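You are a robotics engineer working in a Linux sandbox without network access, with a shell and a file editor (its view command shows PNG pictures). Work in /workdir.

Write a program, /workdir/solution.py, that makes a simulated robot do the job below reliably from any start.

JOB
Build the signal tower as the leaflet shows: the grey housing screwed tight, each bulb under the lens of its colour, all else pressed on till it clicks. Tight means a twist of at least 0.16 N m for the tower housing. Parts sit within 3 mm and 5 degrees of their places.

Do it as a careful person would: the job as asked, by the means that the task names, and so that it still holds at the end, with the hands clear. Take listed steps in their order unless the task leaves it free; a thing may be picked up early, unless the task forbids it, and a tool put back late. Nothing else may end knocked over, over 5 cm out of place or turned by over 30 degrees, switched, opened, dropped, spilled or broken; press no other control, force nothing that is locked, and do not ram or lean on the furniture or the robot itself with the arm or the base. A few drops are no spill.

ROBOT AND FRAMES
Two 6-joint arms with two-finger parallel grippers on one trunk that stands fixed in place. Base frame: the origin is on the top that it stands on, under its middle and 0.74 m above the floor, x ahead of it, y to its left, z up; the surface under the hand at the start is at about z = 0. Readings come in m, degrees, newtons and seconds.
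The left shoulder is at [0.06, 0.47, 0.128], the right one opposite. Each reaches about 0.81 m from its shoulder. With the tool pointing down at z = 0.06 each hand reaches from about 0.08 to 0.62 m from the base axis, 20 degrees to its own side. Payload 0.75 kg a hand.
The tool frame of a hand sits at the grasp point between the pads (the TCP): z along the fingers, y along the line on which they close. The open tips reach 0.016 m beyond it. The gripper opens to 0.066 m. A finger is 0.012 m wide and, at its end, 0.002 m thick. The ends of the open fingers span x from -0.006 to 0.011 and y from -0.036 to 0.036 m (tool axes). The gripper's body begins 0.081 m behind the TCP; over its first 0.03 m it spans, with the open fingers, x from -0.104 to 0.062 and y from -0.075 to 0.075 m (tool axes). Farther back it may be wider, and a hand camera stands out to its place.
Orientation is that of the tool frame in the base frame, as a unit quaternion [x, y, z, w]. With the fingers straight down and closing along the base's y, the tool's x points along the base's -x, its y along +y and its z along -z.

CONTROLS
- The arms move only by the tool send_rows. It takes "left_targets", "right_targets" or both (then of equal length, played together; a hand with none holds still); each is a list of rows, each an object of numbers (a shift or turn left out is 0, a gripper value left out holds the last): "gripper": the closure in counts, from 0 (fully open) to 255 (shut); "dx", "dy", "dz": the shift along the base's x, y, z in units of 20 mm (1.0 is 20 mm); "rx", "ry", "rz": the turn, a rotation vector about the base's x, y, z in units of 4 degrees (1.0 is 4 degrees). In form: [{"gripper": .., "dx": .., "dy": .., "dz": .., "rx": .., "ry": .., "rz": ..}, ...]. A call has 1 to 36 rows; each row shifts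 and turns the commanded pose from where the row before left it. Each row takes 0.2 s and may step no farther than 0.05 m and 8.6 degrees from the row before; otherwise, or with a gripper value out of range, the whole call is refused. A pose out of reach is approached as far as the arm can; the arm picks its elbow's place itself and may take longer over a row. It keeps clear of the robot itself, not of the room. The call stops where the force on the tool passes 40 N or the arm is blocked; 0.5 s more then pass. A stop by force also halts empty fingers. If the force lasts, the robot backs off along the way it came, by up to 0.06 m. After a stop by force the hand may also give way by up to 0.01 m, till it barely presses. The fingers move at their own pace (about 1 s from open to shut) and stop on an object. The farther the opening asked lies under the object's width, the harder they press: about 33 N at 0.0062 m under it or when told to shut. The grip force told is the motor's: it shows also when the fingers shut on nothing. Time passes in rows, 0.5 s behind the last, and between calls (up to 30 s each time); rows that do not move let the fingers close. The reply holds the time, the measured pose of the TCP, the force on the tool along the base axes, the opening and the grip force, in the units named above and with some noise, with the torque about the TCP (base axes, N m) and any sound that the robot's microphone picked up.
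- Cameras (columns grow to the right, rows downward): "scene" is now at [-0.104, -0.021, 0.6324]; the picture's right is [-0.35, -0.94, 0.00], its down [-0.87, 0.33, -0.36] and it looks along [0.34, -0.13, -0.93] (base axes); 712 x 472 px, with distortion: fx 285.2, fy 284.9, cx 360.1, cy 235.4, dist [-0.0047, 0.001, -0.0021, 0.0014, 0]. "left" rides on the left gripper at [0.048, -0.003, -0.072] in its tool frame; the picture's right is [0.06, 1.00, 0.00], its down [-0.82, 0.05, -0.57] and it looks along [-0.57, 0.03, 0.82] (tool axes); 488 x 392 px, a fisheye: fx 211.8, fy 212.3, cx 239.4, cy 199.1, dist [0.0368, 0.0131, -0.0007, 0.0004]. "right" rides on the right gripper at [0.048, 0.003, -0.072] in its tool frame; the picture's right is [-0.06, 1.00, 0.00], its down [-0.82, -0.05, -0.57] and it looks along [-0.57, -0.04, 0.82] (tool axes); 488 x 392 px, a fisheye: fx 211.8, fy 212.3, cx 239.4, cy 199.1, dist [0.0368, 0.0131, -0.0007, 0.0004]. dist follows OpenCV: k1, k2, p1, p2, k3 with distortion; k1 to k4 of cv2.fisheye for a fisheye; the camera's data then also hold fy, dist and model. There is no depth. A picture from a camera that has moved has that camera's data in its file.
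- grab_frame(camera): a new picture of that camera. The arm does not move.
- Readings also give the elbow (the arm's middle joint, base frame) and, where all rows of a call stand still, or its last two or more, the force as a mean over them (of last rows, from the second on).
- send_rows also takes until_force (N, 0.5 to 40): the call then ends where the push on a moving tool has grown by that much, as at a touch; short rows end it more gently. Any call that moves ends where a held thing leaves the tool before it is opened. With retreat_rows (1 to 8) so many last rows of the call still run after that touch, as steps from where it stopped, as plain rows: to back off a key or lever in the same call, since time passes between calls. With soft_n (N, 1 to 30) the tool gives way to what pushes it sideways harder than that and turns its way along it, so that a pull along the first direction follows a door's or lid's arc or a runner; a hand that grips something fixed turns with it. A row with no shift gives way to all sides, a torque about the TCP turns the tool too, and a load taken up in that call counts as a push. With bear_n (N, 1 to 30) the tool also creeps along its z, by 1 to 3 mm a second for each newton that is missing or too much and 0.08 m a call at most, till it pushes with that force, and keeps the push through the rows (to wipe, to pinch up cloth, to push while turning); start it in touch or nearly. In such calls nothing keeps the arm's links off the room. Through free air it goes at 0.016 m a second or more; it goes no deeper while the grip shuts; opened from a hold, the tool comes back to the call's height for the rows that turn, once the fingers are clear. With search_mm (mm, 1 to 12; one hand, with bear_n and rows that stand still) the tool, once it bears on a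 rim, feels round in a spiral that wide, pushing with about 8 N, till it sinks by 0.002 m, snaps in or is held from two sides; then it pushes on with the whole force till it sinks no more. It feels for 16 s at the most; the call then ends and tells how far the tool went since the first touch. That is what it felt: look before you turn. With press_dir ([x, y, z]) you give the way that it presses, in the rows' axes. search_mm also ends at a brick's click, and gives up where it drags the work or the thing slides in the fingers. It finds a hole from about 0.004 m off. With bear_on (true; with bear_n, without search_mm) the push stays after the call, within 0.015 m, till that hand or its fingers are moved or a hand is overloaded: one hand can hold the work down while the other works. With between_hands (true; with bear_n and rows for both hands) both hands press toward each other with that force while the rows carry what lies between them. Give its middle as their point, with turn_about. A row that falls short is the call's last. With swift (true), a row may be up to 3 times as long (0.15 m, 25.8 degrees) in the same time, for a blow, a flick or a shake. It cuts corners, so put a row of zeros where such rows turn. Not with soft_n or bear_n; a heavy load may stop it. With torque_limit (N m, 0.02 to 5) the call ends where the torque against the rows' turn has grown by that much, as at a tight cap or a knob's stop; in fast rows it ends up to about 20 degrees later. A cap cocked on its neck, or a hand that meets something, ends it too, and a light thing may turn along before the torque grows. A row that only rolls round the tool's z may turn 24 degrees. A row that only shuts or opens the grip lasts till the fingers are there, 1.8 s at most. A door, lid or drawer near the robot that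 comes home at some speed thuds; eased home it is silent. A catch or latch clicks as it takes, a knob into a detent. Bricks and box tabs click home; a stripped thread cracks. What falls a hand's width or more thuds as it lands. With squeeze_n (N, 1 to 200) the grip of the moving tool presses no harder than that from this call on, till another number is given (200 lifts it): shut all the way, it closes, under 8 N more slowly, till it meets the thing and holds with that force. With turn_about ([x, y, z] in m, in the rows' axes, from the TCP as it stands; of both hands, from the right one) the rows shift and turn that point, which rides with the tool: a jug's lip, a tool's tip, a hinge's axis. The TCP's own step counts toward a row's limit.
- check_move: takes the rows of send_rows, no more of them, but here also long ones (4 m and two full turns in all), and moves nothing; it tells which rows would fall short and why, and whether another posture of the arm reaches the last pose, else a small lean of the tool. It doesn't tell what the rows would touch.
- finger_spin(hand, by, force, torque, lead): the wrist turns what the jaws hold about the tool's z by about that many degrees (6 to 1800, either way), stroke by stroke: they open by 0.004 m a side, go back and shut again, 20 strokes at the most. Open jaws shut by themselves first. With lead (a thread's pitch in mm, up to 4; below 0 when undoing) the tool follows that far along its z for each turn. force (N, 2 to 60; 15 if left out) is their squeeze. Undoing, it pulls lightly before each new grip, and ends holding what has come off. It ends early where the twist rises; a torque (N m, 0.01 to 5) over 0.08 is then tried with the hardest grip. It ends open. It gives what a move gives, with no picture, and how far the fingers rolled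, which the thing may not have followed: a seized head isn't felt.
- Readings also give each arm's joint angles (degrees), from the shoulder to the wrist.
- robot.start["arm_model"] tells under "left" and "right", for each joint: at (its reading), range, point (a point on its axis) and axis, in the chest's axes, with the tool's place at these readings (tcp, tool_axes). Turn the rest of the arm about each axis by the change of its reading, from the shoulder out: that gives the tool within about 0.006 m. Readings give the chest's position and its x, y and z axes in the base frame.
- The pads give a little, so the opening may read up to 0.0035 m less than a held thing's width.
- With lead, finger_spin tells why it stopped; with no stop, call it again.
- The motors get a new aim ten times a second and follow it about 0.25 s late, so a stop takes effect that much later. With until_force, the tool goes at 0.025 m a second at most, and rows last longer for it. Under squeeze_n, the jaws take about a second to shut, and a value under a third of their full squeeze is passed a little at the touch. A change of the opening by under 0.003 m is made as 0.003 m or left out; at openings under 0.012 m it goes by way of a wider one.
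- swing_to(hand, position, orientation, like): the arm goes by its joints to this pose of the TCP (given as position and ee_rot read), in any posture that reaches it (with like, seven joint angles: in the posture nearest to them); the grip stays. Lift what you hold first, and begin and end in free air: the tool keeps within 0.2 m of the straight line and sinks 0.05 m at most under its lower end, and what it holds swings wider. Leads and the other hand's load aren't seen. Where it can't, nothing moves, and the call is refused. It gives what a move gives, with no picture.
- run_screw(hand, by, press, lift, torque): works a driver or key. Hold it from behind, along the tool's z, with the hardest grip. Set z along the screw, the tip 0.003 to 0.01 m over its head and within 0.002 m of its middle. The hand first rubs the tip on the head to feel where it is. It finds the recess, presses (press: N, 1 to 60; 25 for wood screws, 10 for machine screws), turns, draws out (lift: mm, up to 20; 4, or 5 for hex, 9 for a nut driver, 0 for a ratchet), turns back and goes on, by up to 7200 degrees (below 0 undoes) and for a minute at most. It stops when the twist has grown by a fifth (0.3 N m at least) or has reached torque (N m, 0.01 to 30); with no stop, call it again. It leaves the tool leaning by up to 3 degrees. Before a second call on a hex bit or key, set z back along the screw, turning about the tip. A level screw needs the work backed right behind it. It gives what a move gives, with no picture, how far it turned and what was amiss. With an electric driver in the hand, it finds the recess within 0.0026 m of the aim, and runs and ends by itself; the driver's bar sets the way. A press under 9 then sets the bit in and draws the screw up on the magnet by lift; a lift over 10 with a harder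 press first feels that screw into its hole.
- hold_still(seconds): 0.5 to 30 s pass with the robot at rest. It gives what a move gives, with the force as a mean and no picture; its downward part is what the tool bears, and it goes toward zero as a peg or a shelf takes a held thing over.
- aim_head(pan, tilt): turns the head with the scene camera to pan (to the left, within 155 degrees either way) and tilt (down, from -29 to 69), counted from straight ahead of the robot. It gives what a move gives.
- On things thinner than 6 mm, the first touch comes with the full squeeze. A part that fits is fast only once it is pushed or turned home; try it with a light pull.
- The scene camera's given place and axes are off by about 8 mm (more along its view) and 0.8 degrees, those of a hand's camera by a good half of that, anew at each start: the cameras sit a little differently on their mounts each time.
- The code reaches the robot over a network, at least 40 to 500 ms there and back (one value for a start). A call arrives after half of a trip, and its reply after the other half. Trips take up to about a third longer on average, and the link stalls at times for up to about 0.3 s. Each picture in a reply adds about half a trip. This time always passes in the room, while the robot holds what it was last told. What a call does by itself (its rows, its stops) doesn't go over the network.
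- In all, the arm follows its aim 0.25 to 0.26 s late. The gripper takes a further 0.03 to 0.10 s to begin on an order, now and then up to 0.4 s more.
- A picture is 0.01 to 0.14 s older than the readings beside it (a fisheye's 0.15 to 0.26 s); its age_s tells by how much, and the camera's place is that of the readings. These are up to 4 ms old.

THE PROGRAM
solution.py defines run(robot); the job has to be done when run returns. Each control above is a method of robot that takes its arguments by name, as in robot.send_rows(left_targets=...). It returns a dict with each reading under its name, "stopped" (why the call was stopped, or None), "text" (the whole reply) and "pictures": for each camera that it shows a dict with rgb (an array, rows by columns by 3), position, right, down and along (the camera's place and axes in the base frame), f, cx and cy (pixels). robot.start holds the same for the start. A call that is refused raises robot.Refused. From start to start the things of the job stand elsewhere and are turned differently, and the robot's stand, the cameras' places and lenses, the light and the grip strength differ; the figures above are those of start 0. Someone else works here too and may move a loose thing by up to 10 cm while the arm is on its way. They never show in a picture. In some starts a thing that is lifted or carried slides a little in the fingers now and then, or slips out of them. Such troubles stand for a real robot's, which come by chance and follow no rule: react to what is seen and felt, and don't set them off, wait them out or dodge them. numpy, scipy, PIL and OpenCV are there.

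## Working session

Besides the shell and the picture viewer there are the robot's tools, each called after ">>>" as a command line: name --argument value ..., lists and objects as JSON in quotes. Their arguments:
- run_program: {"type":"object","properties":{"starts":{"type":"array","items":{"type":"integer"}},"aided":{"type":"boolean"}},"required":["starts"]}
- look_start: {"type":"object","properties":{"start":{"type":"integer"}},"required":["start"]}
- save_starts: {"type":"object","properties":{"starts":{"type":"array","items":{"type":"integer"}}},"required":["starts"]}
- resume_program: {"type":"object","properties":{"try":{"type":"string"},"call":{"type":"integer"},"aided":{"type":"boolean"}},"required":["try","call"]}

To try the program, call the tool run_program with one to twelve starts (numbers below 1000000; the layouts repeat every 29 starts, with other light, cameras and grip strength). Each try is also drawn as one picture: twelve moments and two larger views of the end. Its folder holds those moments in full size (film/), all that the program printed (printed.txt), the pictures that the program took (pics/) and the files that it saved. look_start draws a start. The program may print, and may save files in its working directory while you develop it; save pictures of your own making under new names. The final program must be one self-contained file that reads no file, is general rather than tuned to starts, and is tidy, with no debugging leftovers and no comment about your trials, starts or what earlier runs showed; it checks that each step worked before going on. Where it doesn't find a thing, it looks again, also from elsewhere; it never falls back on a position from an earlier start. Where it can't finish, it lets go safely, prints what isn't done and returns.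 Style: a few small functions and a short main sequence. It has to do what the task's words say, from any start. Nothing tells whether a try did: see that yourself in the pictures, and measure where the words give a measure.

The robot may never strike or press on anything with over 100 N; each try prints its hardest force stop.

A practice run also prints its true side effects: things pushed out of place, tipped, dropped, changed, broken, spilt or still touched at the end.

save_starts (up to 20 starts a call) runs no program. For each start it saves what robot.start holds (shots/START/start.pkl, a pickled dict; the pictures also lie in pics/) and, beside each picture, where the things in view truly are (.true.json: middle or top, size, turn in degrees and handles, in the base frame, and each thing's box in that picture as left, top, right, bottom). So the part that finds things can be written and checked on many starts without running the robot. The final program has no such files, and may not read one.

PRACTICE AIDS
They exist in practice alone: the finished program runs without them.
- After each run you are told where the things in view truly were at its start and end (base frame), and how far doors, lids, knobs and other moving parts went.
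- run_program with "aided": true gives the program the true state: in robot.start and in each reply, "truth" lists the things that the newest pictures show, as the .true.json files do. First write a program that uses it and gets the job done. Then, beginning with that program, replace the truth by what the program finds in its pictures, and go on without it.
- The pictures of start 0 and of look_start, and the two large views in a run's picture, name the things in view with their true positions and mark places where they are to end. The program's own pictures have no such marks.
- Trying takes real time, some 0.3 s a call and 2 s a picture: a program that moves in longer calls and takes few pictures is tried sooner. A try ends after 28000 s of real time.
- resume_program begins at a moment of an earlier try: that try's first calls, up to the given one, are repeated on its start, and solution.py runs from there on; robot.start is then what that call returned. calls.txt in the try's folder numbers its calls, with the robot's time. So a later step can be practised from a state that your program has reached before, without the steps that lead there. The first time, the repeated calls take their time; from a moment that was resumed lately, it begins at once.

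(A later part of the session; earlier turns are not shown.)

```bash
cd /workdir && ls && wc -l src/*.py && cat mk.sh && ls runs | tail -20
```

```text
__pycache__
dev
mk.sh
out.txt
pics
runs
shots
solution.py
src
start0
v
  170 src/a_base.py
  301 src/b_vision.py
   91 src/c_kinematics.py
  250 src/d_map.py
  139 src/e_survey.py
  219 src/f_plan.py
  203 src/g_arm.py
  159 src/h_bench.py
  319 src/i_job.py
 1851 total
#!/bin/bash
cd /workdir; cat src/[a-z]_*.py "$@" > solution.py; python3 -m py_compile solution.py && wc -l solution.py
028_start43
029_start43
030_start43
031_start43
032_start113
032_start206
032_start309
032_start516
039_start2030
039_start2035
039_start2036
039_start2037
039_start2040
039_start2041
039_start2042
039_start2043
039_start2044
039_start2047
039_start2049
039_start2056
```

```bash
cd /workdir && cat src/a_base.py src/c_kinematics.py
```

```text
"""Builds the signal tower: housing, three bulbs under their lenses, buzzer, cover.

The head camera finds the parts. Each hand camera calibrates its own arm against the fingers and
the things on the table, and then guides every grasp and every fit. Lengths are in metres and
angles in radians, except in the tables of shapes, which are in millimetres.
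"""
import itertools
import re
from collections import Counter, namedtuple
from contextlib import suppress
from functools import cache, cached_property

import cv2
import numpy as np
from scipy.spatial.transform import Rotation

MM = 0.001
DEG = np.pi / 180
UP = np.array([0.0, 0.0, 1.0])


class Trouble(Exception):
    """A step did not work."""


class Moved(Trouble):
    """A part is not where it was last seen."""


# ---------------------------------------------------------------- geometry

def unit(v):
    return v / (np.linalg.norm(v, axis=-1, keepdims=True) + 1e-12)


def turn(vector):
    return cv2.Rodrigues(np.array(vector, float))[0]


def turn_vector(matrix):
    return Rotation.from_matrix(matrix).as_rotvec()


def wrap(angle):
    return (angle + np.pi) % (2 * np.pi) - np.pi


def bearing(v):
    return np.arctan2(v[1], v[0])


def apart(a, b):
    """Distance over the table."""
    return np.hypot(a[0] - b[0], a[1] - b[1])


def grid(*axes):
    return np.stack(np.meshgrid(*axes), -1).reshape(-1, len(axes))


class Pose:
    """A place p and the axes R; pose @ x carries a pose or points into the outer frame."""

    def __init__(self, p=(0, 0, 0), R=np.eye(3)):
        self.p, self.R = np.array(p, float), np.array(R, float)

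    def __matmul__(self, other):
        if isinstance(other, Pose):
            return Pose(self @ other.p, self.R @ other.R)
        return np.asarray(other) @ self.R.T + self.p

    @property
    def inv(self):
        return Pose(-self.p @ self.R, self.R.T)

    @property
    def axis(self):
        return self.R[:, 2]

    def moved(self, shift, rotation=(0, 0, 0)):
        return Pose(self.p + shift, turn(rotation) @ self.R)

    def step_to(self, other):
        return np.r_[other.p - self.p, turn_vector(other.R @ self.R.T)]

    def toward(self, other, share):
        step = self.step_to(other) * share
        return self.moved(step[:3], step[3:])


# ---------------------------------------------------------------- the parts

# Colours are relative to that of the table top.
COLOURS = {
    "table": (1.0, 1.0, 1.0), "red": (1.15, 0.25, 0.25), "green": (0.2, 0.7, 0.3),
    "yellow": (1.3, 0.95, 0.2), "grey": (0.52, 0.48, 0.53), "black": (0.37, 0.33, 0.35),
    "brass": (0.9, 0.6, 0.25), "white": (1.45, 1.3, 1.35), "ivory": (1.16, 1.02, 1.04),
    "steel": (1.1, 1.03, 1.08), "wood": (1.45, 1.08, 0.75),
}

# A cylinder about the part's axis or about (x, y); a ball where low equals high.
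Solid = namedtuple("Solid", "colour radius low high x y light", defaults=(0, 0, 1))


def hollow(colour, low):
    """The open underside of a part, which shows as a shaded disc."""
    return Solid(colour, 21, low - 0.1, low, light=0.6)


def module_shape(colour):
    return [Solid(colour, 25, 0.5, 39.8), Solid("black", 21, 39.8, 44.3), hollow(colour, 0.5),
            Solid("brass", 8.85, 44.9, 45), Solid("black", 6.1, 45, 45.1)]


def bulb_shape(colour):
    return [Solid("steel", 5, 0.1, 7), Solid("table", 7.95, 7, 7.2), Solid("white", 8, 7.2, 18.8),
            Solid(colour, 7.9, 18.8, 26.5), Solid(colour, 7.9, 26.5, 26.5)]


SHAPES = {
    "base": [Solid("steel", 40, 0, 7), Solid("steel", 11, 7, 22), Solid("steel", 6, 22, 30)]
            + [Solid("black", 4.8, 8, 11, 31 * np.cos(a), 31 * np.sin(a))
               for a in np.arange(3) * 120 * DEG],
    "housing": module_shape("grey"),
    "buzzer": [Solid("black", 24.9, 0.2, 25.7), Solid("black", 21, 25.7, 30.3), hollow("black", 0.2)],
    "cover": [Solid("ivory", 25, 1.5, 14.2), Solid("ivory", 23, 14.2, 16.5), Solid("white", 23, 16.5, 16.6),
              Solid("white", 25, 1.4, 1.5), Solid("white", 21, 1.3, 1.4, light=0.9)],
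}
SIGNALS = ("green", "yellow", "red")
for _colour in SIGNALS:
    SHAPES[_colour + " lens"] = module_shape(_colour)
    SHAPES[_colour + " bulb"] = bulb_shape(_colour)


def kind_of(name):
    return name.split()[-1]


def is_bulb(name):
    return kind_of(name) == "bulb"


@cache
def height_of(name):
    return max(s.high + s.radius * (s.low == s.high) for s in SHAPES[name]) * MM


@cache
def radius_of(name):
    return max(s.radius for s in SHAPES[name]) * MM


def middle_of(name, pose):
    return pose.p + pose.axis * height_of(name) / 2


def standing(place):
    return Pose([place[0], place[1], 0])


def turned_over(name, pose):
    return pose @ Pose(UP * height_of(name), np.diag([1, -1, -1]))


def lying(name, place, heading):
    """The part on its side, with its middle over place and its top end toward heading."""
    R = turn(UP * heading) @ turn([0, np.pi / 2, 0])
    return Pose([place[0], place[1], radius_of(name)] - R[:, 2] * height_of(name) / 2, R)




# ---------------------------------------------------------------- the arms' build

SHOULDERS = {"left": np.array([0.06, 0.47, 0.128]), "right": np.array([0.06, -0.47, 0.128])}
JOINT_AXES = np.eye(3)[[2, 1, 1, 0, 1, 0]]
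LINKS = np.array([[0, 0, 0], [60, 0, 300], [200, 0, 0], [100, 0, 0], [105, 0, 0], [95, 0, 0]]) * MM
TOOL_AXES = np.array([[0, 0, 1.0], [0, 1, 0], [-1, 0, 0]])
JOINT_LIMITS = np.array([[-120, -70, 24, -135, 18, -167], [120, 66, 150, 135, 119, 167]]) * DEG
OPEN = 0.066
GRIP = np.array([3, 0, 11]) * MM

# Balls (x, y, z, radius; tool axes) that fill one finger, with y from its pad, and half the hand.
FINGER_BALLS = np.array([[3, 1, 11, 4], [2, 3, 0, 7], [0, 7, -14, 11], [0, 11, -31, 15],
                         [0, 16, -52, 21], [18, 20, -70, 17], [-18, 20, -70, 17]]) * MM
HAND_BALLS = np.array([[0, 52, -92, 23], [0, 20, -100, 30], [48, 0, -78, 16], [40, 0, -100, 22],
                       [-50, 0, -105, 22], [-83, 6, -103, 22], [0, 12, -135, 33],
                       [0, 0, -170, 36], [0, 0, -205, 42]]) * MM


def turns(vectors):
    flat = Rotation.from_rotvec(np.reshape(vectors, (-1, 3))).as_matrix()
    return flat.reshape(np.shape(vectors) + (3,))


def chain(hand, angles):
    """The tool's pose and each joint's axis and place, for one set of angles or for many."""
    steps = turns((angles - [0, 0, np.pi / 2, 0, 0, 0])[..., None] * JOINT_AXES)
    R, p = np.eye(3), SHOULDERS[hand] + 0 * angles[..., :3]
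    axes, places = [], []
    for joint in range(6):
        R = R @ steps[..., joint, :, :]
        axes.append(R @ JOINT_AXES[joint])
        places.append(p)
        p = p + R @ LINKS[joint]
    return Pose(p, R @ TOOL_AXES), np.stack(axes, -2), np.stack(places, -2)


def angles_for(hand, tool):
    """The joint angles for one tool pose or for many; out of reach, the arm is stretched."""
    x, y, z = np.moveaxis(tool.p - 0.2 * tool.R[..., 2] - SHOULDERS[hand], -1, 0)
    upper, fore, crank = np.hypot(0.06, 0.3), 0.3, np.arctan2(0.06, 0.3)
    bend = np.arccos(np.clip((x * x + y * y + z * z - upper ** 2 - fore ** 2) / (2 * upper * fore), -1, 1))
    waist = np.arctan2(y, x)
    lean = np.arctan2(np.hypot(x, y), z) - np.arctan2(fore * np.sin(bend), upper + fore * np.cos(bend))
    forearm = turns(waist[..., None] * UP) @ turns((lean + bend - np.pi / 2)[..., None] * [0, 1, 0])
    M = np.swapaxes(forearm, -1, -2) @ tool.R @ TOOL_AXES.T
    return np.stack([waist, lean - crank, bend + crank, np.arctan2(M[..., 1, 0], -M[..., 2, 0]),
                     np.arccos(np.clip(M[..., 0, 0], -1, 1)),
                     np.arctan2(M[..., 0, 1], M[..., 0, 2])], -1)


def jacobian(hand, angles, pivot):
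    """The shift of pivot and the turn that each joint makes."""
    _, axes, places = chain(hand, angles)
    return np.c_[np.cross(axes, pivot - places), axes].T


def joint_room(angles):
    return np.minimum(angles - JOINT_LIMITS[0], JOINT_LIMITS[1] - angles).min(-1)


def joint_lag(hand, angles):
    """How far each joint rests short of its aim for its weight, and by friction either way."""
    reach = apart(chain(hand, angles)[2][4], SHOULDERS[hand])
    return (np.array([0, 0.1 - 3.0 * reach, -0.35, 0, 0, 0]) * DEG,
            np.array([0.2, 0.3 + 2.05 * reach, 0.43, 0.25, 0.35, 0.3]) * DEG)


def tool_reading(reply, hand):
    return Pose(reply[hand + "_position"], Rotation.from_quat(reply[hand + "_ee_rot"]).as_matrix())


def arm_balls(hand, angles, opening=OPEN, load=()):
    """Centres (postures by balls by 3) and radii of balls that fill the arm and its load."""
    half = np.vstack([FINGER_BALLS + [0, opening / 2, 0, 0], HAND_BALLS])
    balls = np.vstack([half, half[half[:, 1] > 0] * [1, -1, 1, 1], *load])
    tool, _, places = chain(hand, np.atleast_2d(angles))
    centres = tool.p[:, None] + balls[:, :3] @ np.swapaxes(tool.R, -1, -2)
    forearm = places[:, [2]] + np.linspace(0, 0.8, 5)[:, None] * (places[:, [4]] - places[:, [2]])
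    return np.concatenate([centres, forearm], 1), np.r_[balls[:, 3], np.full(5, 0.048)]


def gap_to(posts, centres, radii):
    """The least gap between balls and posts (x, y, radius, low, high), for each posture."""
    x, y, z = np.moveaxis(centres[..., None].astype(np.float32), -2, 0)
    px, py, radius, low, high = posts.T.astype(np.float32)
    side = np.sqrt((x - px) ** 2 + (y - py) ** 2) - radius
    above = np.maximum(z - high, low - z)
    gap = np.sqrt(np.maximum(side, 0) ** 2 + np.maximum(above, 0) ** 2)
    return (gap.min(-1, initial=1) - radii).min(-1)
```

```bash
cd /workdir && cat src/f_plan.py
```

```text
# ---------------------------------------------------------------- planning

FINGER_TIP = np.array([[8, 0, 16.2], [-1.5, 0, 15.5]]) * MM
GRIP_HEIGHTS = {"housing": 0.028, "lens": 0.025, "buzzer": 0.015, "cover": 0.0095, "bulb": 0.019}
SLANTS = np.array([0, 15, -15, 30, -30, 45, -45, 52, -52, 58, -58, 70, -70, 90, -90, 110, -110,
                   128, -128, 180])
AZIMUTHS = turns(np.arange(0, 360, 15)[:, None] * DEG * UP)
HOVER, RUN_IN = 0.075, 0.025

Option = namedtuple("Option", "cost tool opening")
Plan = namedtuple("Plan", "cost hand slant take opening leave stage")


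def opening_for(name):
    return 0.03 if is_bulb(name) else OPEN


def grip_pose(name, slant):
    """A part in the tool frame, its axis slanted from the fingers by so many degrees."""
    R = turn([0, np.pi - slant * DEG, 0])
    middle = GRIP * [0.2, 1, 1] if name == "housing" and slant == 0 else GRIP
    return Pose(middle - R[:, 2] * GRIP_HEIGHTS[kind_of(name)], R)


def off_table(tool, opening):
    """Raises a tool pose till the fingertips clear the table."""
    lowest = (tool @ FINGER_TIP)[:, 2].min() - abs(tool.R[2, 1]) * opening / 2
    return tool.moved(UP * max(0, 0.0015 - lowest))


def part_post(name, pose):
    middle, upright = middle_of(name, pose), abs(pose.axis[2]) > 0.9
    radius = radius_of(name) if upright else np.hypot(radius_of(name), height_of(name) / 2)
    if name == "base":
        return [*middle[:2], 0.03, 0, height_of(name)]
    return [*middle[:2], radius, 0, middle[2] + (height_of(name) / 2 if upright else radius_of(name))]


def lift_over_seat(name):
    """How far over its seat a part is clear of the tower, and of a bulb on it."""
    return 0.052 if kind_of(name) == "lens" else 0.03


def look_shift(name, R, slant):
    """From the seat to where the camera sees the tower past the part in the hand."""
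    back = -unit(R[..., 0] * [1, 1, 0]) * np.clip(0.055 + 0.0009 * np.asarray(slant), 0.01, 0.055)[..., None]
    return back + UP * lift_over_seat(name)


def tower_stations(name, R, slant):
    """The shifts from the seat at which the hand stops on its way in."""
    aside = look_shift(name, R, slant)
    return [0, UP * lift_over_seat(name), aside, aside + UP * RUN_IN]


def clearance(hand, angles, posts, opening, load=()):
    centres, radii = arm_balls(hand, angles, opening, load)
    low, high = centres.min((0, 1)) - 0.1, centres.max((0, 1)) + 0.1
    near = (posts[:, :2] + posts[:, 2:3] > low[:2]).all(1) & (posts[:, :2] - posts[:, 2:3] < high[:2]).all(1)
    over_table = (centres[..., 2] - radii)[:, radii > 0.012].min(1)
    return np.minimum(gap_to(posts[near], centres, radii), over_table + 0.01)


def awkwardness(hand, tools, shifts, posts, opening):
    """A cost for each tool pose with its shifted stations; infinite where one is out of bounds."""
    angles = np.array([angles_for(hand, Pose(tools.p + shift, tools.R)) for shift in shifts])
    room = joint_room(angles).min(0)
    usable = (room > 0) & (np.ptp(angles, axis=0).max(-1) < 70 * DEG)
    gap = np.zeros(len(room))
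    if usable.any():
        gaps = clearance(hand, angles[:, usable].reshape(-1, 6), posts, opening)
        gap[usable] = gaps.reshape(len(shifts), -1).min(0)
    cost = 3 * np.maximum(1 - gap / 0.03, 0) ** 2 + 4 * np.maximum(1 - gap / 0.006, 0) ** 2
    cost += np.clip(1 - room / (15 * DEG), 0, 1) ** 2 + 0.1 * abs(angles[0][:, [3, 5]]).sum(-1)
    return np.where(usable & (gap > -0.002), cost, np.inf), angles[0]


def options(hand, name, pose, posts, on_tower=False, near=None, opening=None):
    """For each slant, the best tool pose in which this hand holds the part at pose."""
    opening = opening or opening_for(name)
    grips = [grip_pose(name, slant).inv for slant in SLANTS]
    R = np.concatenate([pose.R @ AZIMUTHS @ grip.R for grip in grips])
    p = np.concatenate([pose.p + pose.R @ AZIMUTHS @ grip.p for grip in grips])
    fit = (R[:, 2, 2] < -0.5) & (abs(R[:, 2, 1]) < 0.3)
    tools, slants = Pose(p[fit], R[fit]), np.repeat(SLANTS, len(AZIMUTHS))[fit]
    if not fit.any():
        return {}
    shifts = tower_stations(name, tools.R, slants) if on_tower else [0, UP * HOVER]
    cost, angles = awkwardness(hand, tools, shifts, posts, opening)
    cost += 0.6 * (1 - tools.R[:, 2, 2] ** 2) + 20 * tools.R[:, 2, 1] ** 2
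    if on_tower:
        cost += np.maximum(1 - angles[:, 2] / (70 * DEG), 0) * 2
    if near is not None:
        cost += 0.1 * abs(angles - near).max(-1)
    order = [k for k in np.argsort(-cost) if np.isfinite(cost[k])]
    return {slants[k]: Option(cost[k], Pose(tools.p[k], tools.R[k]), opening) for k in order}


def grasps(hand, name, pose, posts, near, failed):
    """The options for picking a part up; in a tight spot the jaws open less and grip it higher."""
    found = options(hand, name, pose, posts, near=near)
    higher = pose.moved(pose.axis * height_of(name) / 9)
    for slant, tight in options(hand, name, higher, posts, near=near, opening=opening_for(name) - 0.007).items():
        if slant not in found or tight.cost + 1.2 < found[slant].cost:
            found[slant] = tight._replace(cost=tight.cost + 1.2)
    return {slant: option._replace(cost=option.cost + failed.get((hand, slant), 0))
            for slant, option in found.items()}


def screw_sector(hand, tool, posts):
    """The widest range of the last joint in which the hand turns freely at this pose."""
    angles = np.tile(angles_for(hand, tool), (67, 1))
    angles[:, 5] = np.linspace(-165, 165, 67) * DEG
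    free = (clearance(hand, angles, posts, OPEN) > 0.006) & (joint_room(angles) > 0)
    edges = np.flatnonzero(np.diff(np.r_[0, free, 0])).reshape(-1, 2)
    first, last = max(edges, key=np.ptp, default=(0, 1))
    return angles[first], angles[last - 1]


def screw_options(hand, seat, posts):
    """The housing is held straight, and set on within the longest stroke, best near its middle."""
    first, last = screw_sector(hand, seat @ grip_pose("housing", 0).inv, posts)
    tools, stroke = chain(hand, np.linspace(first, last, 15)[2:-2])[0], last[5] - first[5]
    cost = awkwardness(hand, tools, tower_stations("housing", tools.R, 0), posts, OPEN)[0]
    k = np.argmin(cost + 0.3 * np.linspace(-1, 1, len(cost)) ** 2)
    if stroke < 40 * DEG or not np.isfinite(cost[k]):
        return {}
    return {0: Option(min(cost[k], 1) + 2 * max(0, np.pi / stroke - 1), Pose(tools.p[k], tools.R[k]), OPEN)}


def best_pair(takes, leaves, stage=None):
    """The cheapest hand and slant that serve at both ends; each is a dict of options by hand."""
    plans = [Plan(take.cost + leave.cost, hand, slant, take.tool, take.opening, leave.tool, stage)
             for hand in takes for slant, take in takes[hand].items() if (leave := leaves[hand].get(slant))]
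    return min(plans, key=lambda plan: plan.cost, default=Plan(np.inf, *[None] * 6))


def free_spots(posts):
    """Spots well apart from each other and from all things, where a part may be put down."""
    spots = grid(np.arange(0.14, 0.43, 0.02), np.arange(-0.34, 0.35, 0.02), [0.01])
    gaps = gap_to(posts, spots[:, None], 0)
    merit = np.minimum(gaps, 0.11) - 0.1 * abs(spots[:, 1])
    chosen = []
    for k in np.argsort(-merit):
        if gaps[k] > 0.042 and all(apart(spots[k], spot) > 0.05 for spot in chosen):
            chosen.append(spots[k])
    return chosen


def stages_at(name, pose, spot):
    """How a part may be put down on its way; one that has fallen over may have to lie once more."""
    sides = [lying(name, spot, heading) for heading in np.arange(0, 360, 30) * DEG]
    return [standing(spot)] * (not is_bulb(name)) + sides * bool(is_bulb(name) or pose.axis[2] < 0.7)


def cost_onward(stage, takes, seats):
    """The cost from a stage to the seat, or a guess at it where yet another stage is needed."""
    from_top = [take.cost for hand in takes for slant, take in takes[hand].items() if abs(slant) < 60]
    return min(best_pair(takes, seats).cost, 16 - 6 * stage.axis[2] + min(from_top, default=np.inf))


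def plan_move(name, pose, seat, posts, off_tower, angles, failed):
    """How to bring a part to its seat: at once, or by way of a better pose on the table."""
    takes = {hand: grasps(hand, name, pose, posts[hand], angles[hand], failed) for hand in posts}
    seats = {hand: screw_options(hand, seat, off_tower[hand]) if name == "housing"
             else options(hand, name, seat, off_tower[hand], True) for hand in posts}
    best = best_pair(takes, seats)
    for count, spot in enumerate(free_spots(posts["left"])):
        for stage in stages_at(name, pose, spot):
            if best.cost < 3.2 + 0.01 * count ** 2:
                return best
            there = {hand: options(hand, name, stage, posts[hand]) for hand in posts}
            first = best_pair(takes, there, stage)
            cost = first.cost + cost_onward(stage, there, seats) + 1.5
            best = min(best, first._replace(cost=cost), key=lambda plan: plan.cost)
    return best


def between(corners, step):
    legs = [np.linspace(a, b, int(abs(b - a).max() / step) + 2) for a, b in zip(corners, corners[1:])]
    return np.vstack(legs)


def route(hand, start, goal, posts, opening, load):
    """Corners of a clear way through the joints' space, or None."""
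    def clear(corners):
        path = between(corners, 4 * DEG)
        from_ends = abs(path[:, None] - [start, goal]).max(-1)
        needed = np.minimum(0.026, (at_ends - 0.004 + 0.03 * from_ends).min(-1))
        return (clearance(hand, path, posts, opening, load) > needed).all()

    at_ends = clearance(hand, np.array([start, goal]), posts, opening, load)
    if clear([start, goal]):
        return [start, goal]
    random, ways = np.random.default_rng(0), []
    for size in np.linspace(0.3, 1.8, 500):
        shares = np.sort(random.uniform(-0.2, 1.2, (2, 1)), axis=0).clip(0, 1)
        detour = (random.normal(size=(2, 6)) * [8, 6, 12, 10, 12, 10] - [0, 16, 0, 0, 0, 0]) * DEG * size
        vias = np.clip(start + shares * (goal - start) + detour, *JOINT_LIMITS)
        if clear([vias[0], vias[0]]) and clear([vias[1], vias[1]]) and clear([start, *vias, goal]):
            ways.append([start, *vias, goal])
            if len(ways) == 3:
                break
    return min(ways, key=lambda way: len(between(way, DEG)), default=None)


def viewpoints(hand, target, posts, count):
    """Tool poses, unlike each other, from which the hand's camera sees target."""
    R = np.concatenate([AZIMUTHS @ turn([0, np.pi + lean * DEG, 0]) for lean in (-35, -15, 5, 25)])
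    tools = Pose(target - R @ [0.02, 0, 0.16], R)
    cost, angles = awkwardness(hand, tools, [0, UP * -0.03], posts, OPEN)
    chosen = []
    while len(chosen) < count and cost.min() < 5:
        best = cost.argmin()
        chosen.append(Pose(tools.p[best], R[best]))
        cost += 2 * np.exp(-np.linalg.norm(angles - angles[best], axis=1) ** 2)
    return chosen
```

```bash
cd /workdir && cat src/g_arm.py
```

```text
# ---------------------------------------------------------------- moving an arm

ROW_KEYS = ("dx", "dy", "dz", "rx", "ry", "rz")
ROW_UNITS = np.array([0.02] * 3 + [4 * DEG] * 3)
STIFFNESS = np.array([140, 265, 240, 55, 80, 15])
SCATTER = np.array([0.08, 0.16, 0.27, 0.24, 0.18, 0.3]) * DEG
SHOULDER = np.eye(6)[1]

# How unsure are each joint's sag and friction, and the command that a stop leaves behind.
LAG_SPREAD = np.repeat([0.25 * DEG, 0.2 * DEG, 0], 6)
STOP_SPREAD = np.r_[np.zeros(12), [0.004] * 3, [1.2 * DEG] * 3]


def rows_for(step, most=8.4 * DEG):
    count = int(max(np.linalg.norm(step[:3]) / 0.048, np.linalg.norm(step[3:]) / most)) + 1
    return [dict(zip(ROW_KEYS, (step / count / ROW_UNITS).tolist())) for _ in range(count)]


def paced(hand, path, stride):
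    """Joint angles along a fine path, a row apart, closer together at both ends."""
    tools = chain(hand, path)[0]
    turned = Rotation.from_matrix(tools.R[1:] @ np.swapaxes(tools.R[:-1], 1, 2)).magnitude()
    rows = np.maximum(np.linalg.norm(np.diff(tools.p, axis=0), axis=1) / stride, turned / (7.8 * DEG))
    rows = np.r_[0, np.cumsum(rows + 1e-9)]
    marks = [rows[-1]]
    if rows[-1] > 1.2:
        marks = [*np.linspace(0.5, rows[-1] - 0.6, int(rows[-1] - 1.1) + 2), rows[-1] - 0.15, rows[-1]]
    elif rows[-1] > 0.15:
        marks = [0.75 * rows[-1], rows[-1]]
    return np.array([np.interp(marks, rows, joint) for joint in path.T]).T


class Arm:
    """Drives one arm to true poses, making up for the map's joint errors, its sag and friction."""

    def __init__(self, robot, world, hand):
        self.robot, self.world, self.hand, self.reply = robot, world, hand, robot.start
        self.trim, self.doubt = np.zeros((2, 6)), np.diag(LAG_SPREAD ** 2)
        self.heard = []
        self.resync()

    def reading(self, name):
        return np.array(self.reply[f"{self.hand}_{name}"])

    @property
    def tool(self):
        return self.world.tool(self.hand)

    @property
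    def angles(self):
        return angles_for(self.hand, self.tool)

    @property
    def aims(self):
        return angles_for(self.hand, self.command) + self.angles - self.world.angles[self.hand]

    @property
    def opening(self):
        return float(self.reading("gripper_width"))

    @property
    def popped(self):
        """Whether the last sound was that of a catch letting go."""
        return self.heard[-1:] == ["pop"]

    def holds(self, name):
        return abs(self.opening - 2 * radius_of(name)) < 0.005

    def resync(self):
        angles = self.world.angles[self.hand]
        self.command = chain(self.hand, angles + joint_lag(self.hand, angles)[0])[0]
        self.doubt += np.diag(STOP_SPREAD ** 2)
        self.bearing = 0

    def send(self, rows, **options):
        """Plays rows; gives why they were stopped, if they were."""
        for first in range(0, len(rows), 36):
            self.reply = self.robot.send_rows(**{self.hand + "_targets": rows[first:first + 36]}, **options)
            self.world.angles[self.hand] = angles_for(self.hand, tool_reading(self.reply, self.hand))
            self.heard += re.findall("snap|pop", "".join(re.findall("heard.*", self.reply["text"])))
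            if self.reply["stopped"]:
                self.resync()
                return self.reply["stopped"]
        return None

    def rows_to(self, aims):
        """Rows that carry the command through the given joint aims."""
        rows = []
        for aim in aims:
            pose = chain(self.hand, self.world.reading_for(self.hand, chain(self.hand, aim)[0]))[0]
            rows += rows_for(self.command.step_to(pose))
            self.command = pose
        return rows

    def aim(self, angles, way=0):
        """The aim that brings the joints to these angles, each moving that way (-1 to 1)."""
        sag, friction = joint_lag(self.hand, angles) + self.trim
        return angles + sag + way * friction

    def learn_lag(self, travel, way, short):
        """A Kalman filter puts what a move fell short down to sag, friction and a lost command."""
        kept = np.exp(-0.02 - np.linalg.norm(travel))
        fading = np.where(LAG_SPREAD > 0, kept, 1)
        self.doubt = np.outer(fading, fading) * self.doubt + np.diag((1 - fading ** 2) * LAG_SPREAD ** 2)
        moved = abs(way) == 1
        slopes = np.c_[np.eye(6), np.diag(way), np.linalg.inv(jacobian(self.hand, self.angles, self.tool.p))][moved]
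        noise = np.eye(moved.sum()) * ((0.05 + 0.2 * (1 - kept)) * DEG) ** 2
        gain = self.doubt @ slopes.T @ np.linalg.inv(slopes @ self.doubt @ slopes.T + noise)
        change = (gain @ short[moved]).reshape(3, 6)
        self.doubt -= gain @ slopes @ self.doubt
        self.trim = np.clip(self.trim + change[:2], -0.8 * DEG, 0.8 * DEG)
        self.command = self.command.moved(*-change[2].reshape(2, 3))

    def line_to(self, tool):
        poses = [self.tool.toward(tool, share) for share in np.linspace(0, 1, 12)]
        return angles_for(self.hand, Pose([pose.p for pose in poses], [pose.R for pose in poses]))

    def aims_along(self, paths, stride):
        steps = np.vstack([self.angles, *(paced(self.hand, path, stride) for path in paths)])
        ways = np.clip(np.diff(steps, axis=0) / (0.01 * DEG), -1, 1)
        return [self.aim(angles, way) for angles, way in zip(steps[1:], ways)], ways[-1]

    def follow(self, paths, opening=None, stride=0.034):
        """Moves along paths in free air and leaves the joints at ease."""
        start, goal = self.angles, paths[-1][-1]
        aims, way = self.aims_along(paths, stride)
        rows = self.rows_to([*aims, aims[-1], self.aim(goal)])
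        if opening is not None:
            rows[0]["gripper"] = 255 * (1 - opening / OPEN)
        stopped, self.bearing = self.send(rows), 0
        short = goal - self.angles
        if stopped or abs(short).max() > 6 * DEG:
            raise Trouble(stopped or f"the {self.hand} arm fell short")
        if abs(self.reading("wrist_force")[2]) < 7:
            self.learn_lag(goal - start, way, short)

    def move(self, tool, opening=None):
        self.follow([self.line_to(tool)], opening, 0.02)

    def settle(self, tool, within):
        for _ in range(4):
            miss = self.tool.step_to(tool)
            if np.linalg.norm(miss[:3]) < within and np.linalg.norm(miss[3:]) < 1.2 * DEG:
                return
            self.move(tool)

    def rise(self, height, opening=None):
        self.move(self.tool.moved(UP * height), opening)

    def grip(self, opening, squeeze=200):
        self.send([{"gripper": 255 * (1 - opening / OPEN)}], squeeze_n=squeeze)

    def roll(self, angle, first_rows=(), **options):
        """Turns the hand about its own axis."""
        step = np.r_[0, 0, 0, self.command.axis * angle]
        self.command = self.command.moved(0, step[3:])
        return self.send([*first_rows, *rows_for(step, 23 * DEG)], **options)

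    def roll_limit(self, end):
        """How near to a roll of the last joint the hand gets before it meets the robot itself."""
        step = (end - self.angles[5]) / 30
        rows = rows_for(np.r_[0, 0, 0, self.command.axis * step], np.pi) * 30
        short = re.search(r"short: row (\d+)", self.robot.check_move(**{self.hand + "_targets": rows})["text"])
        return end - step * (30 - int(short[1])) - np.sign(step) * 8 * DEG if short else end

    def levers(self, angles):
        """How far each joint lowers the grip."""
        return -jacobian(self.hand, angles, chain(self.hand, angles)[0] @ GRIP)[2]

    def swung_up(self, tool, height):
        """The pose from which the shoulder alone lowers the hand to tool."""
        angles = angles_for(self.hand, tool)
        return chain(self.hand, angles - SHOULDER * height / self.levers(angles)[1])[0]

    def nudge(self, point, target):
        """Turns a joint or two so that the shoulder will lower point onto target, if that helps.

        Every joint that turns ends a little off, so the fewer turn the better."""
        moves = jacobian(self.hand, self.angles, point)[:3]
        lowered = np.eye(3) - np.outer(moves[:, 1], UP) / moves[2, 1]
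        miss, moves = lowered @ (target - point), lowered @ moves
        best = miss @ miss, np.zeros(6)
        for joints in itertools.combinations_with_replacement((0, 2, 3, 4), 2):
            used = moves * np.isin(range(6), joints)
            change = np.linalg.solve(used.T @ used + 0.03 ** 2 * np.eye(6), used.T @ miss)
            left = miss @ (miss - used @ change) + 0.5 * np.sum((used * SCATTER) ** 2)
            best = min(best, (left, change), key=lambda trial: trial[0])
        way, goal = np.sign(best[1]), self.angles + best[1]
        if way.any():
            pulse, ease = (np.where(way, self.aim(goal, push), self.aims) for push in (way, 0))
            self.send(self.rows_to([pulse, pulse, ease]))
            self.learn_lag(best[1], way, goal - self.angles)
        return way.any()

    def press(self, force, depth=0.0):
        """The shoulder lowers the hand by depth and bears down; the other joints only brace."""
        levers = self.levers(self.angles)
        goal = self.aims + (force - self.bearing) * levers / STIFFNESS
        goal[1] = (self.aim(self.angles, np.sign(force + depth)) + force * levers / STIFFNESS)[1] + depth / levers[1]
        self.bearing = force
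        return self.send(self.rows_to(np.linspace(self.aims, goal, 5 if depth else 3)[1:]))
```

```bash
cd /workdir && cat src/h_bench.py
```

```text
# ---------------------------------------------------------------- the robot at its bench

# The height of each part's foot in the finished tower, in the order of the leaflet.
SEATS = {"housing": 0.022, "green bulb": 0.06, "green lens": 0.062, "yellow bulb": 0.1,
         "yellow lens": 0.102, "red bulb": 0.14, "red lens": 0.142, "buzzer": 0.182, "cover": 0.208}
SEARCH_ORDER = ["green lens", "yellow lens", "red lens", "housing", "buzzer", "cover", "base",
                "green bulb", "yellow bulb", "red bulb"]
SEARCH_SPOTS = [(0.08, 0.17), (0.3, 0.1), (0.3, 0.3), (0.35, 0.5)]
PARK = np.array([0, -25, 110, 0, 95, 0]) * DEG


class Bench:
    """The two arms, the cameras, and what they have found out about the table."""

    def __init__(self, robot):
        self.robot, self.world = robot, Map(robot.start)
        self.arms = {hand: Arm(robot, self.world, hand) for hand in SHOULDERS}
        self.tower, self.block, self.pan = ["base"], [], None
        self.lost_at, self.taken_from = {name: [] for name in SHAPES}, {}
        self.view = self.world.view("scene", robot.start["pictures"]["scene"])
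        self.leaflet = find_leaflet(self.view)

    def other(self, arm):
        return next(other for other in self.arms.values() if other is not arm)

    def nearest_arm(self, name):
        return min(self.arms.values(), key=lambda arm: apart(SHOULDERS[arm.hand], self.world.pose(name).p))

    def held_by(self, arm):
        return [name for name, holder in self.world.holder.items() if holder == arm.hand]

    def posts(self, arm, *but):
        """All that this arm has to keep clear of, with the other arm parked."""
        posts = robot_posts() + self.block + (leaflet_posts(self.leaflet) if self.leaflet else [])
        posts += [part_post(name, pose) for name, pose in self.world.parts(*but, *self.held_by(arm))]
        posts += [[*poses[-1].p[:2], 0.13, 0, 0.05] for name, poses in self.lost_at.items()
                  if poses and name not in self.world.holder]
        centres, radii = arm_balls(self.other(arm).hand, PARK)
        return np.array(posts + [[x, y, r, z - r, z + r] for (x, y, z), r in zip(centres[0], radii)])

    def go(self, arm, goal, opening=None):
        load = [[*middle_of(name, self.world.local(name)), 1.1 * radius_of(name) + 0.005]
                for name in self.held_by(arm)]
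        corners = route(arm.hand, arm.angles, goal, self.posts(arm), max(arm.opening, opening or 0), load)
        if corners is None:
            raise Trouble(f"there is no clear way for the {arm.hand} arm")
        arm.follow([np.linspace(a, b, 40) for a, b in zip(corners, corners[1:])], opening)

    def park(self, *arms):
        for arm in arms:
            if abs(arm.angles - PARK).max() > 8 * DEG:
                self.go(arm, PARK)

    def travel(self, arm, tool, opening=None):
        self.park(self.other(arm))
        self.go(arm, angles_for(arm.hand, tool), opening)

    def look(self, arm=None):
        """Takes a picture with a hand's or the head's camera; gives how well each part matches."""
        camera = arm.hand if arm else "scene"
        picture = self.robot.grab_frame(camera=camera)["pictures"][camera]
        self.view = self.world.view(camera, picture, arm.opening if arm else OPEN)
        for name in self.held_by(arm) if arm else []:
            self.world.follow_slip(self.view, name)
        return self.world.observe(camera, self.view, bool(arm) and arm.opening > OPEN - 0.0005)

    def look_from_head(self, pan=0):
        if pan != self.pan:
            self.robot.aim_head(pan=pan, tilt=65)
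        self.pan = pan
        return self.look()

    def looks_from_hand(self, arm, target, count):
        """Looks at a place from several sides, one after the other."""
        for tool in viewpoints(arm.hand, target, self.posts(arm), count):
            self.travel(arm, tool, OPEN)
            yield self.look(arm)

    def lose(self, name):
        self.lost_at[name].append(self.world.pose(name))
        self.world.forget(name)

    def pick_out(self, names, around=None):
        """Hunts for parts in the newest picture and puts them on the map; gives those not found."""
        missing = []
        for name in names:
            score, pose = hunt(self.view, name, self.world.parts(name), self.leaflet, self.lost_at[name], around)
            if score > 0.6:
                turnable = name == "base" or abs(pose.axis[2]) < 0.7
                self.world.put(name, pose, flat_spread(0.03, 0.3 * turnable))
            else:
                missing.append(name)
        if len(missing) < len(names):
            self.world.observe(self.view.camera, self.view)
        return missing

    def place_block(self):
        posts, whole = find_block(self.view)
        if whole or not self.block:
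            self.block = posts

    def find_with_head(self, names):
        self.park(*self.arms.values())
        for pan in (0, 50, -50):
            if names:
                self.look_from_head(pan)
                names = self.pick_out(names)
            if pan == 0 and not self.block:
                self.leaflet = find_leaflet(self.view) or self.leaflet
                self.place_block()
        return names

    def find_with_hands(self, names):
        for arm in self.arms.values():
            for x, y in SEARCH_SPOTS:
                spot = np.array([x, np.copysign(y, SHOULDERS[arm.hand][1]), 0.05])
                for _ in self.looks_from_hand(arm, spot, 1) if names else ():
                    names = self.pick_out(names)
        if names:
            raise Trouble(f"the {names[0]} is nowhere to be seen")

    def survey(self):
        """Finds all parts and calibrates both arms on them."""
        for hand in self.arms:
            self.world.find_mount(hand, self.robot.start["pictures"][hand])
        missing = self.find_with_head(SEARCH_ORDER)
        self.find_with_hands([name for name in missing if name == "base"])
        missing = [name for name in missing if name != "base"]
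        for arm in self.arms.values():
            places = np.array([pose.p for _, pose in self.world.parts()])
            own = places[np.argsort(apart(places.T, SHOULDERS[arm.hand]))[:5]]
            for target in (own.mean(0), self.world.pose("base").p):
                for _ in self.looks_from_hand(arm, target, 2):
                    missing = self.pick_out(missing)
        self.find_with_hands(missing)

    def notice_moves(self):
        """Loose parts that the head's camera should show but doesn't have been moved."""
        seen = self.look_from_head()
        for name, pose in self.world.parts(*self.tower, *seen):
            if outline(self.view, name, pose, self.world.parts(name))[1] > 0.7:
                self.pick_out([name], around=pose.p)
        self.place_block()

    def seat(self, name):
        return Pose([*self.world.pose("base").p[:2], SEATS[name]])

    def plan(self, name, failed):
        arms = self.arms.items()
        plan = plan_move(name, self.world.pose(name), self.seat(name),
                         {hand: self.posts(arm, name) for hand, arm in arms},
                         {hand: self.posts(arm, name, *self.tower) for hand, arm in arms},
                         {hand: arm.angles for hand, arm in arms}, failed)
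        if plan.hand is None:
            self.lose(name)
            raise Trouble(f"no hand can get at the {name}")
        return plan
```

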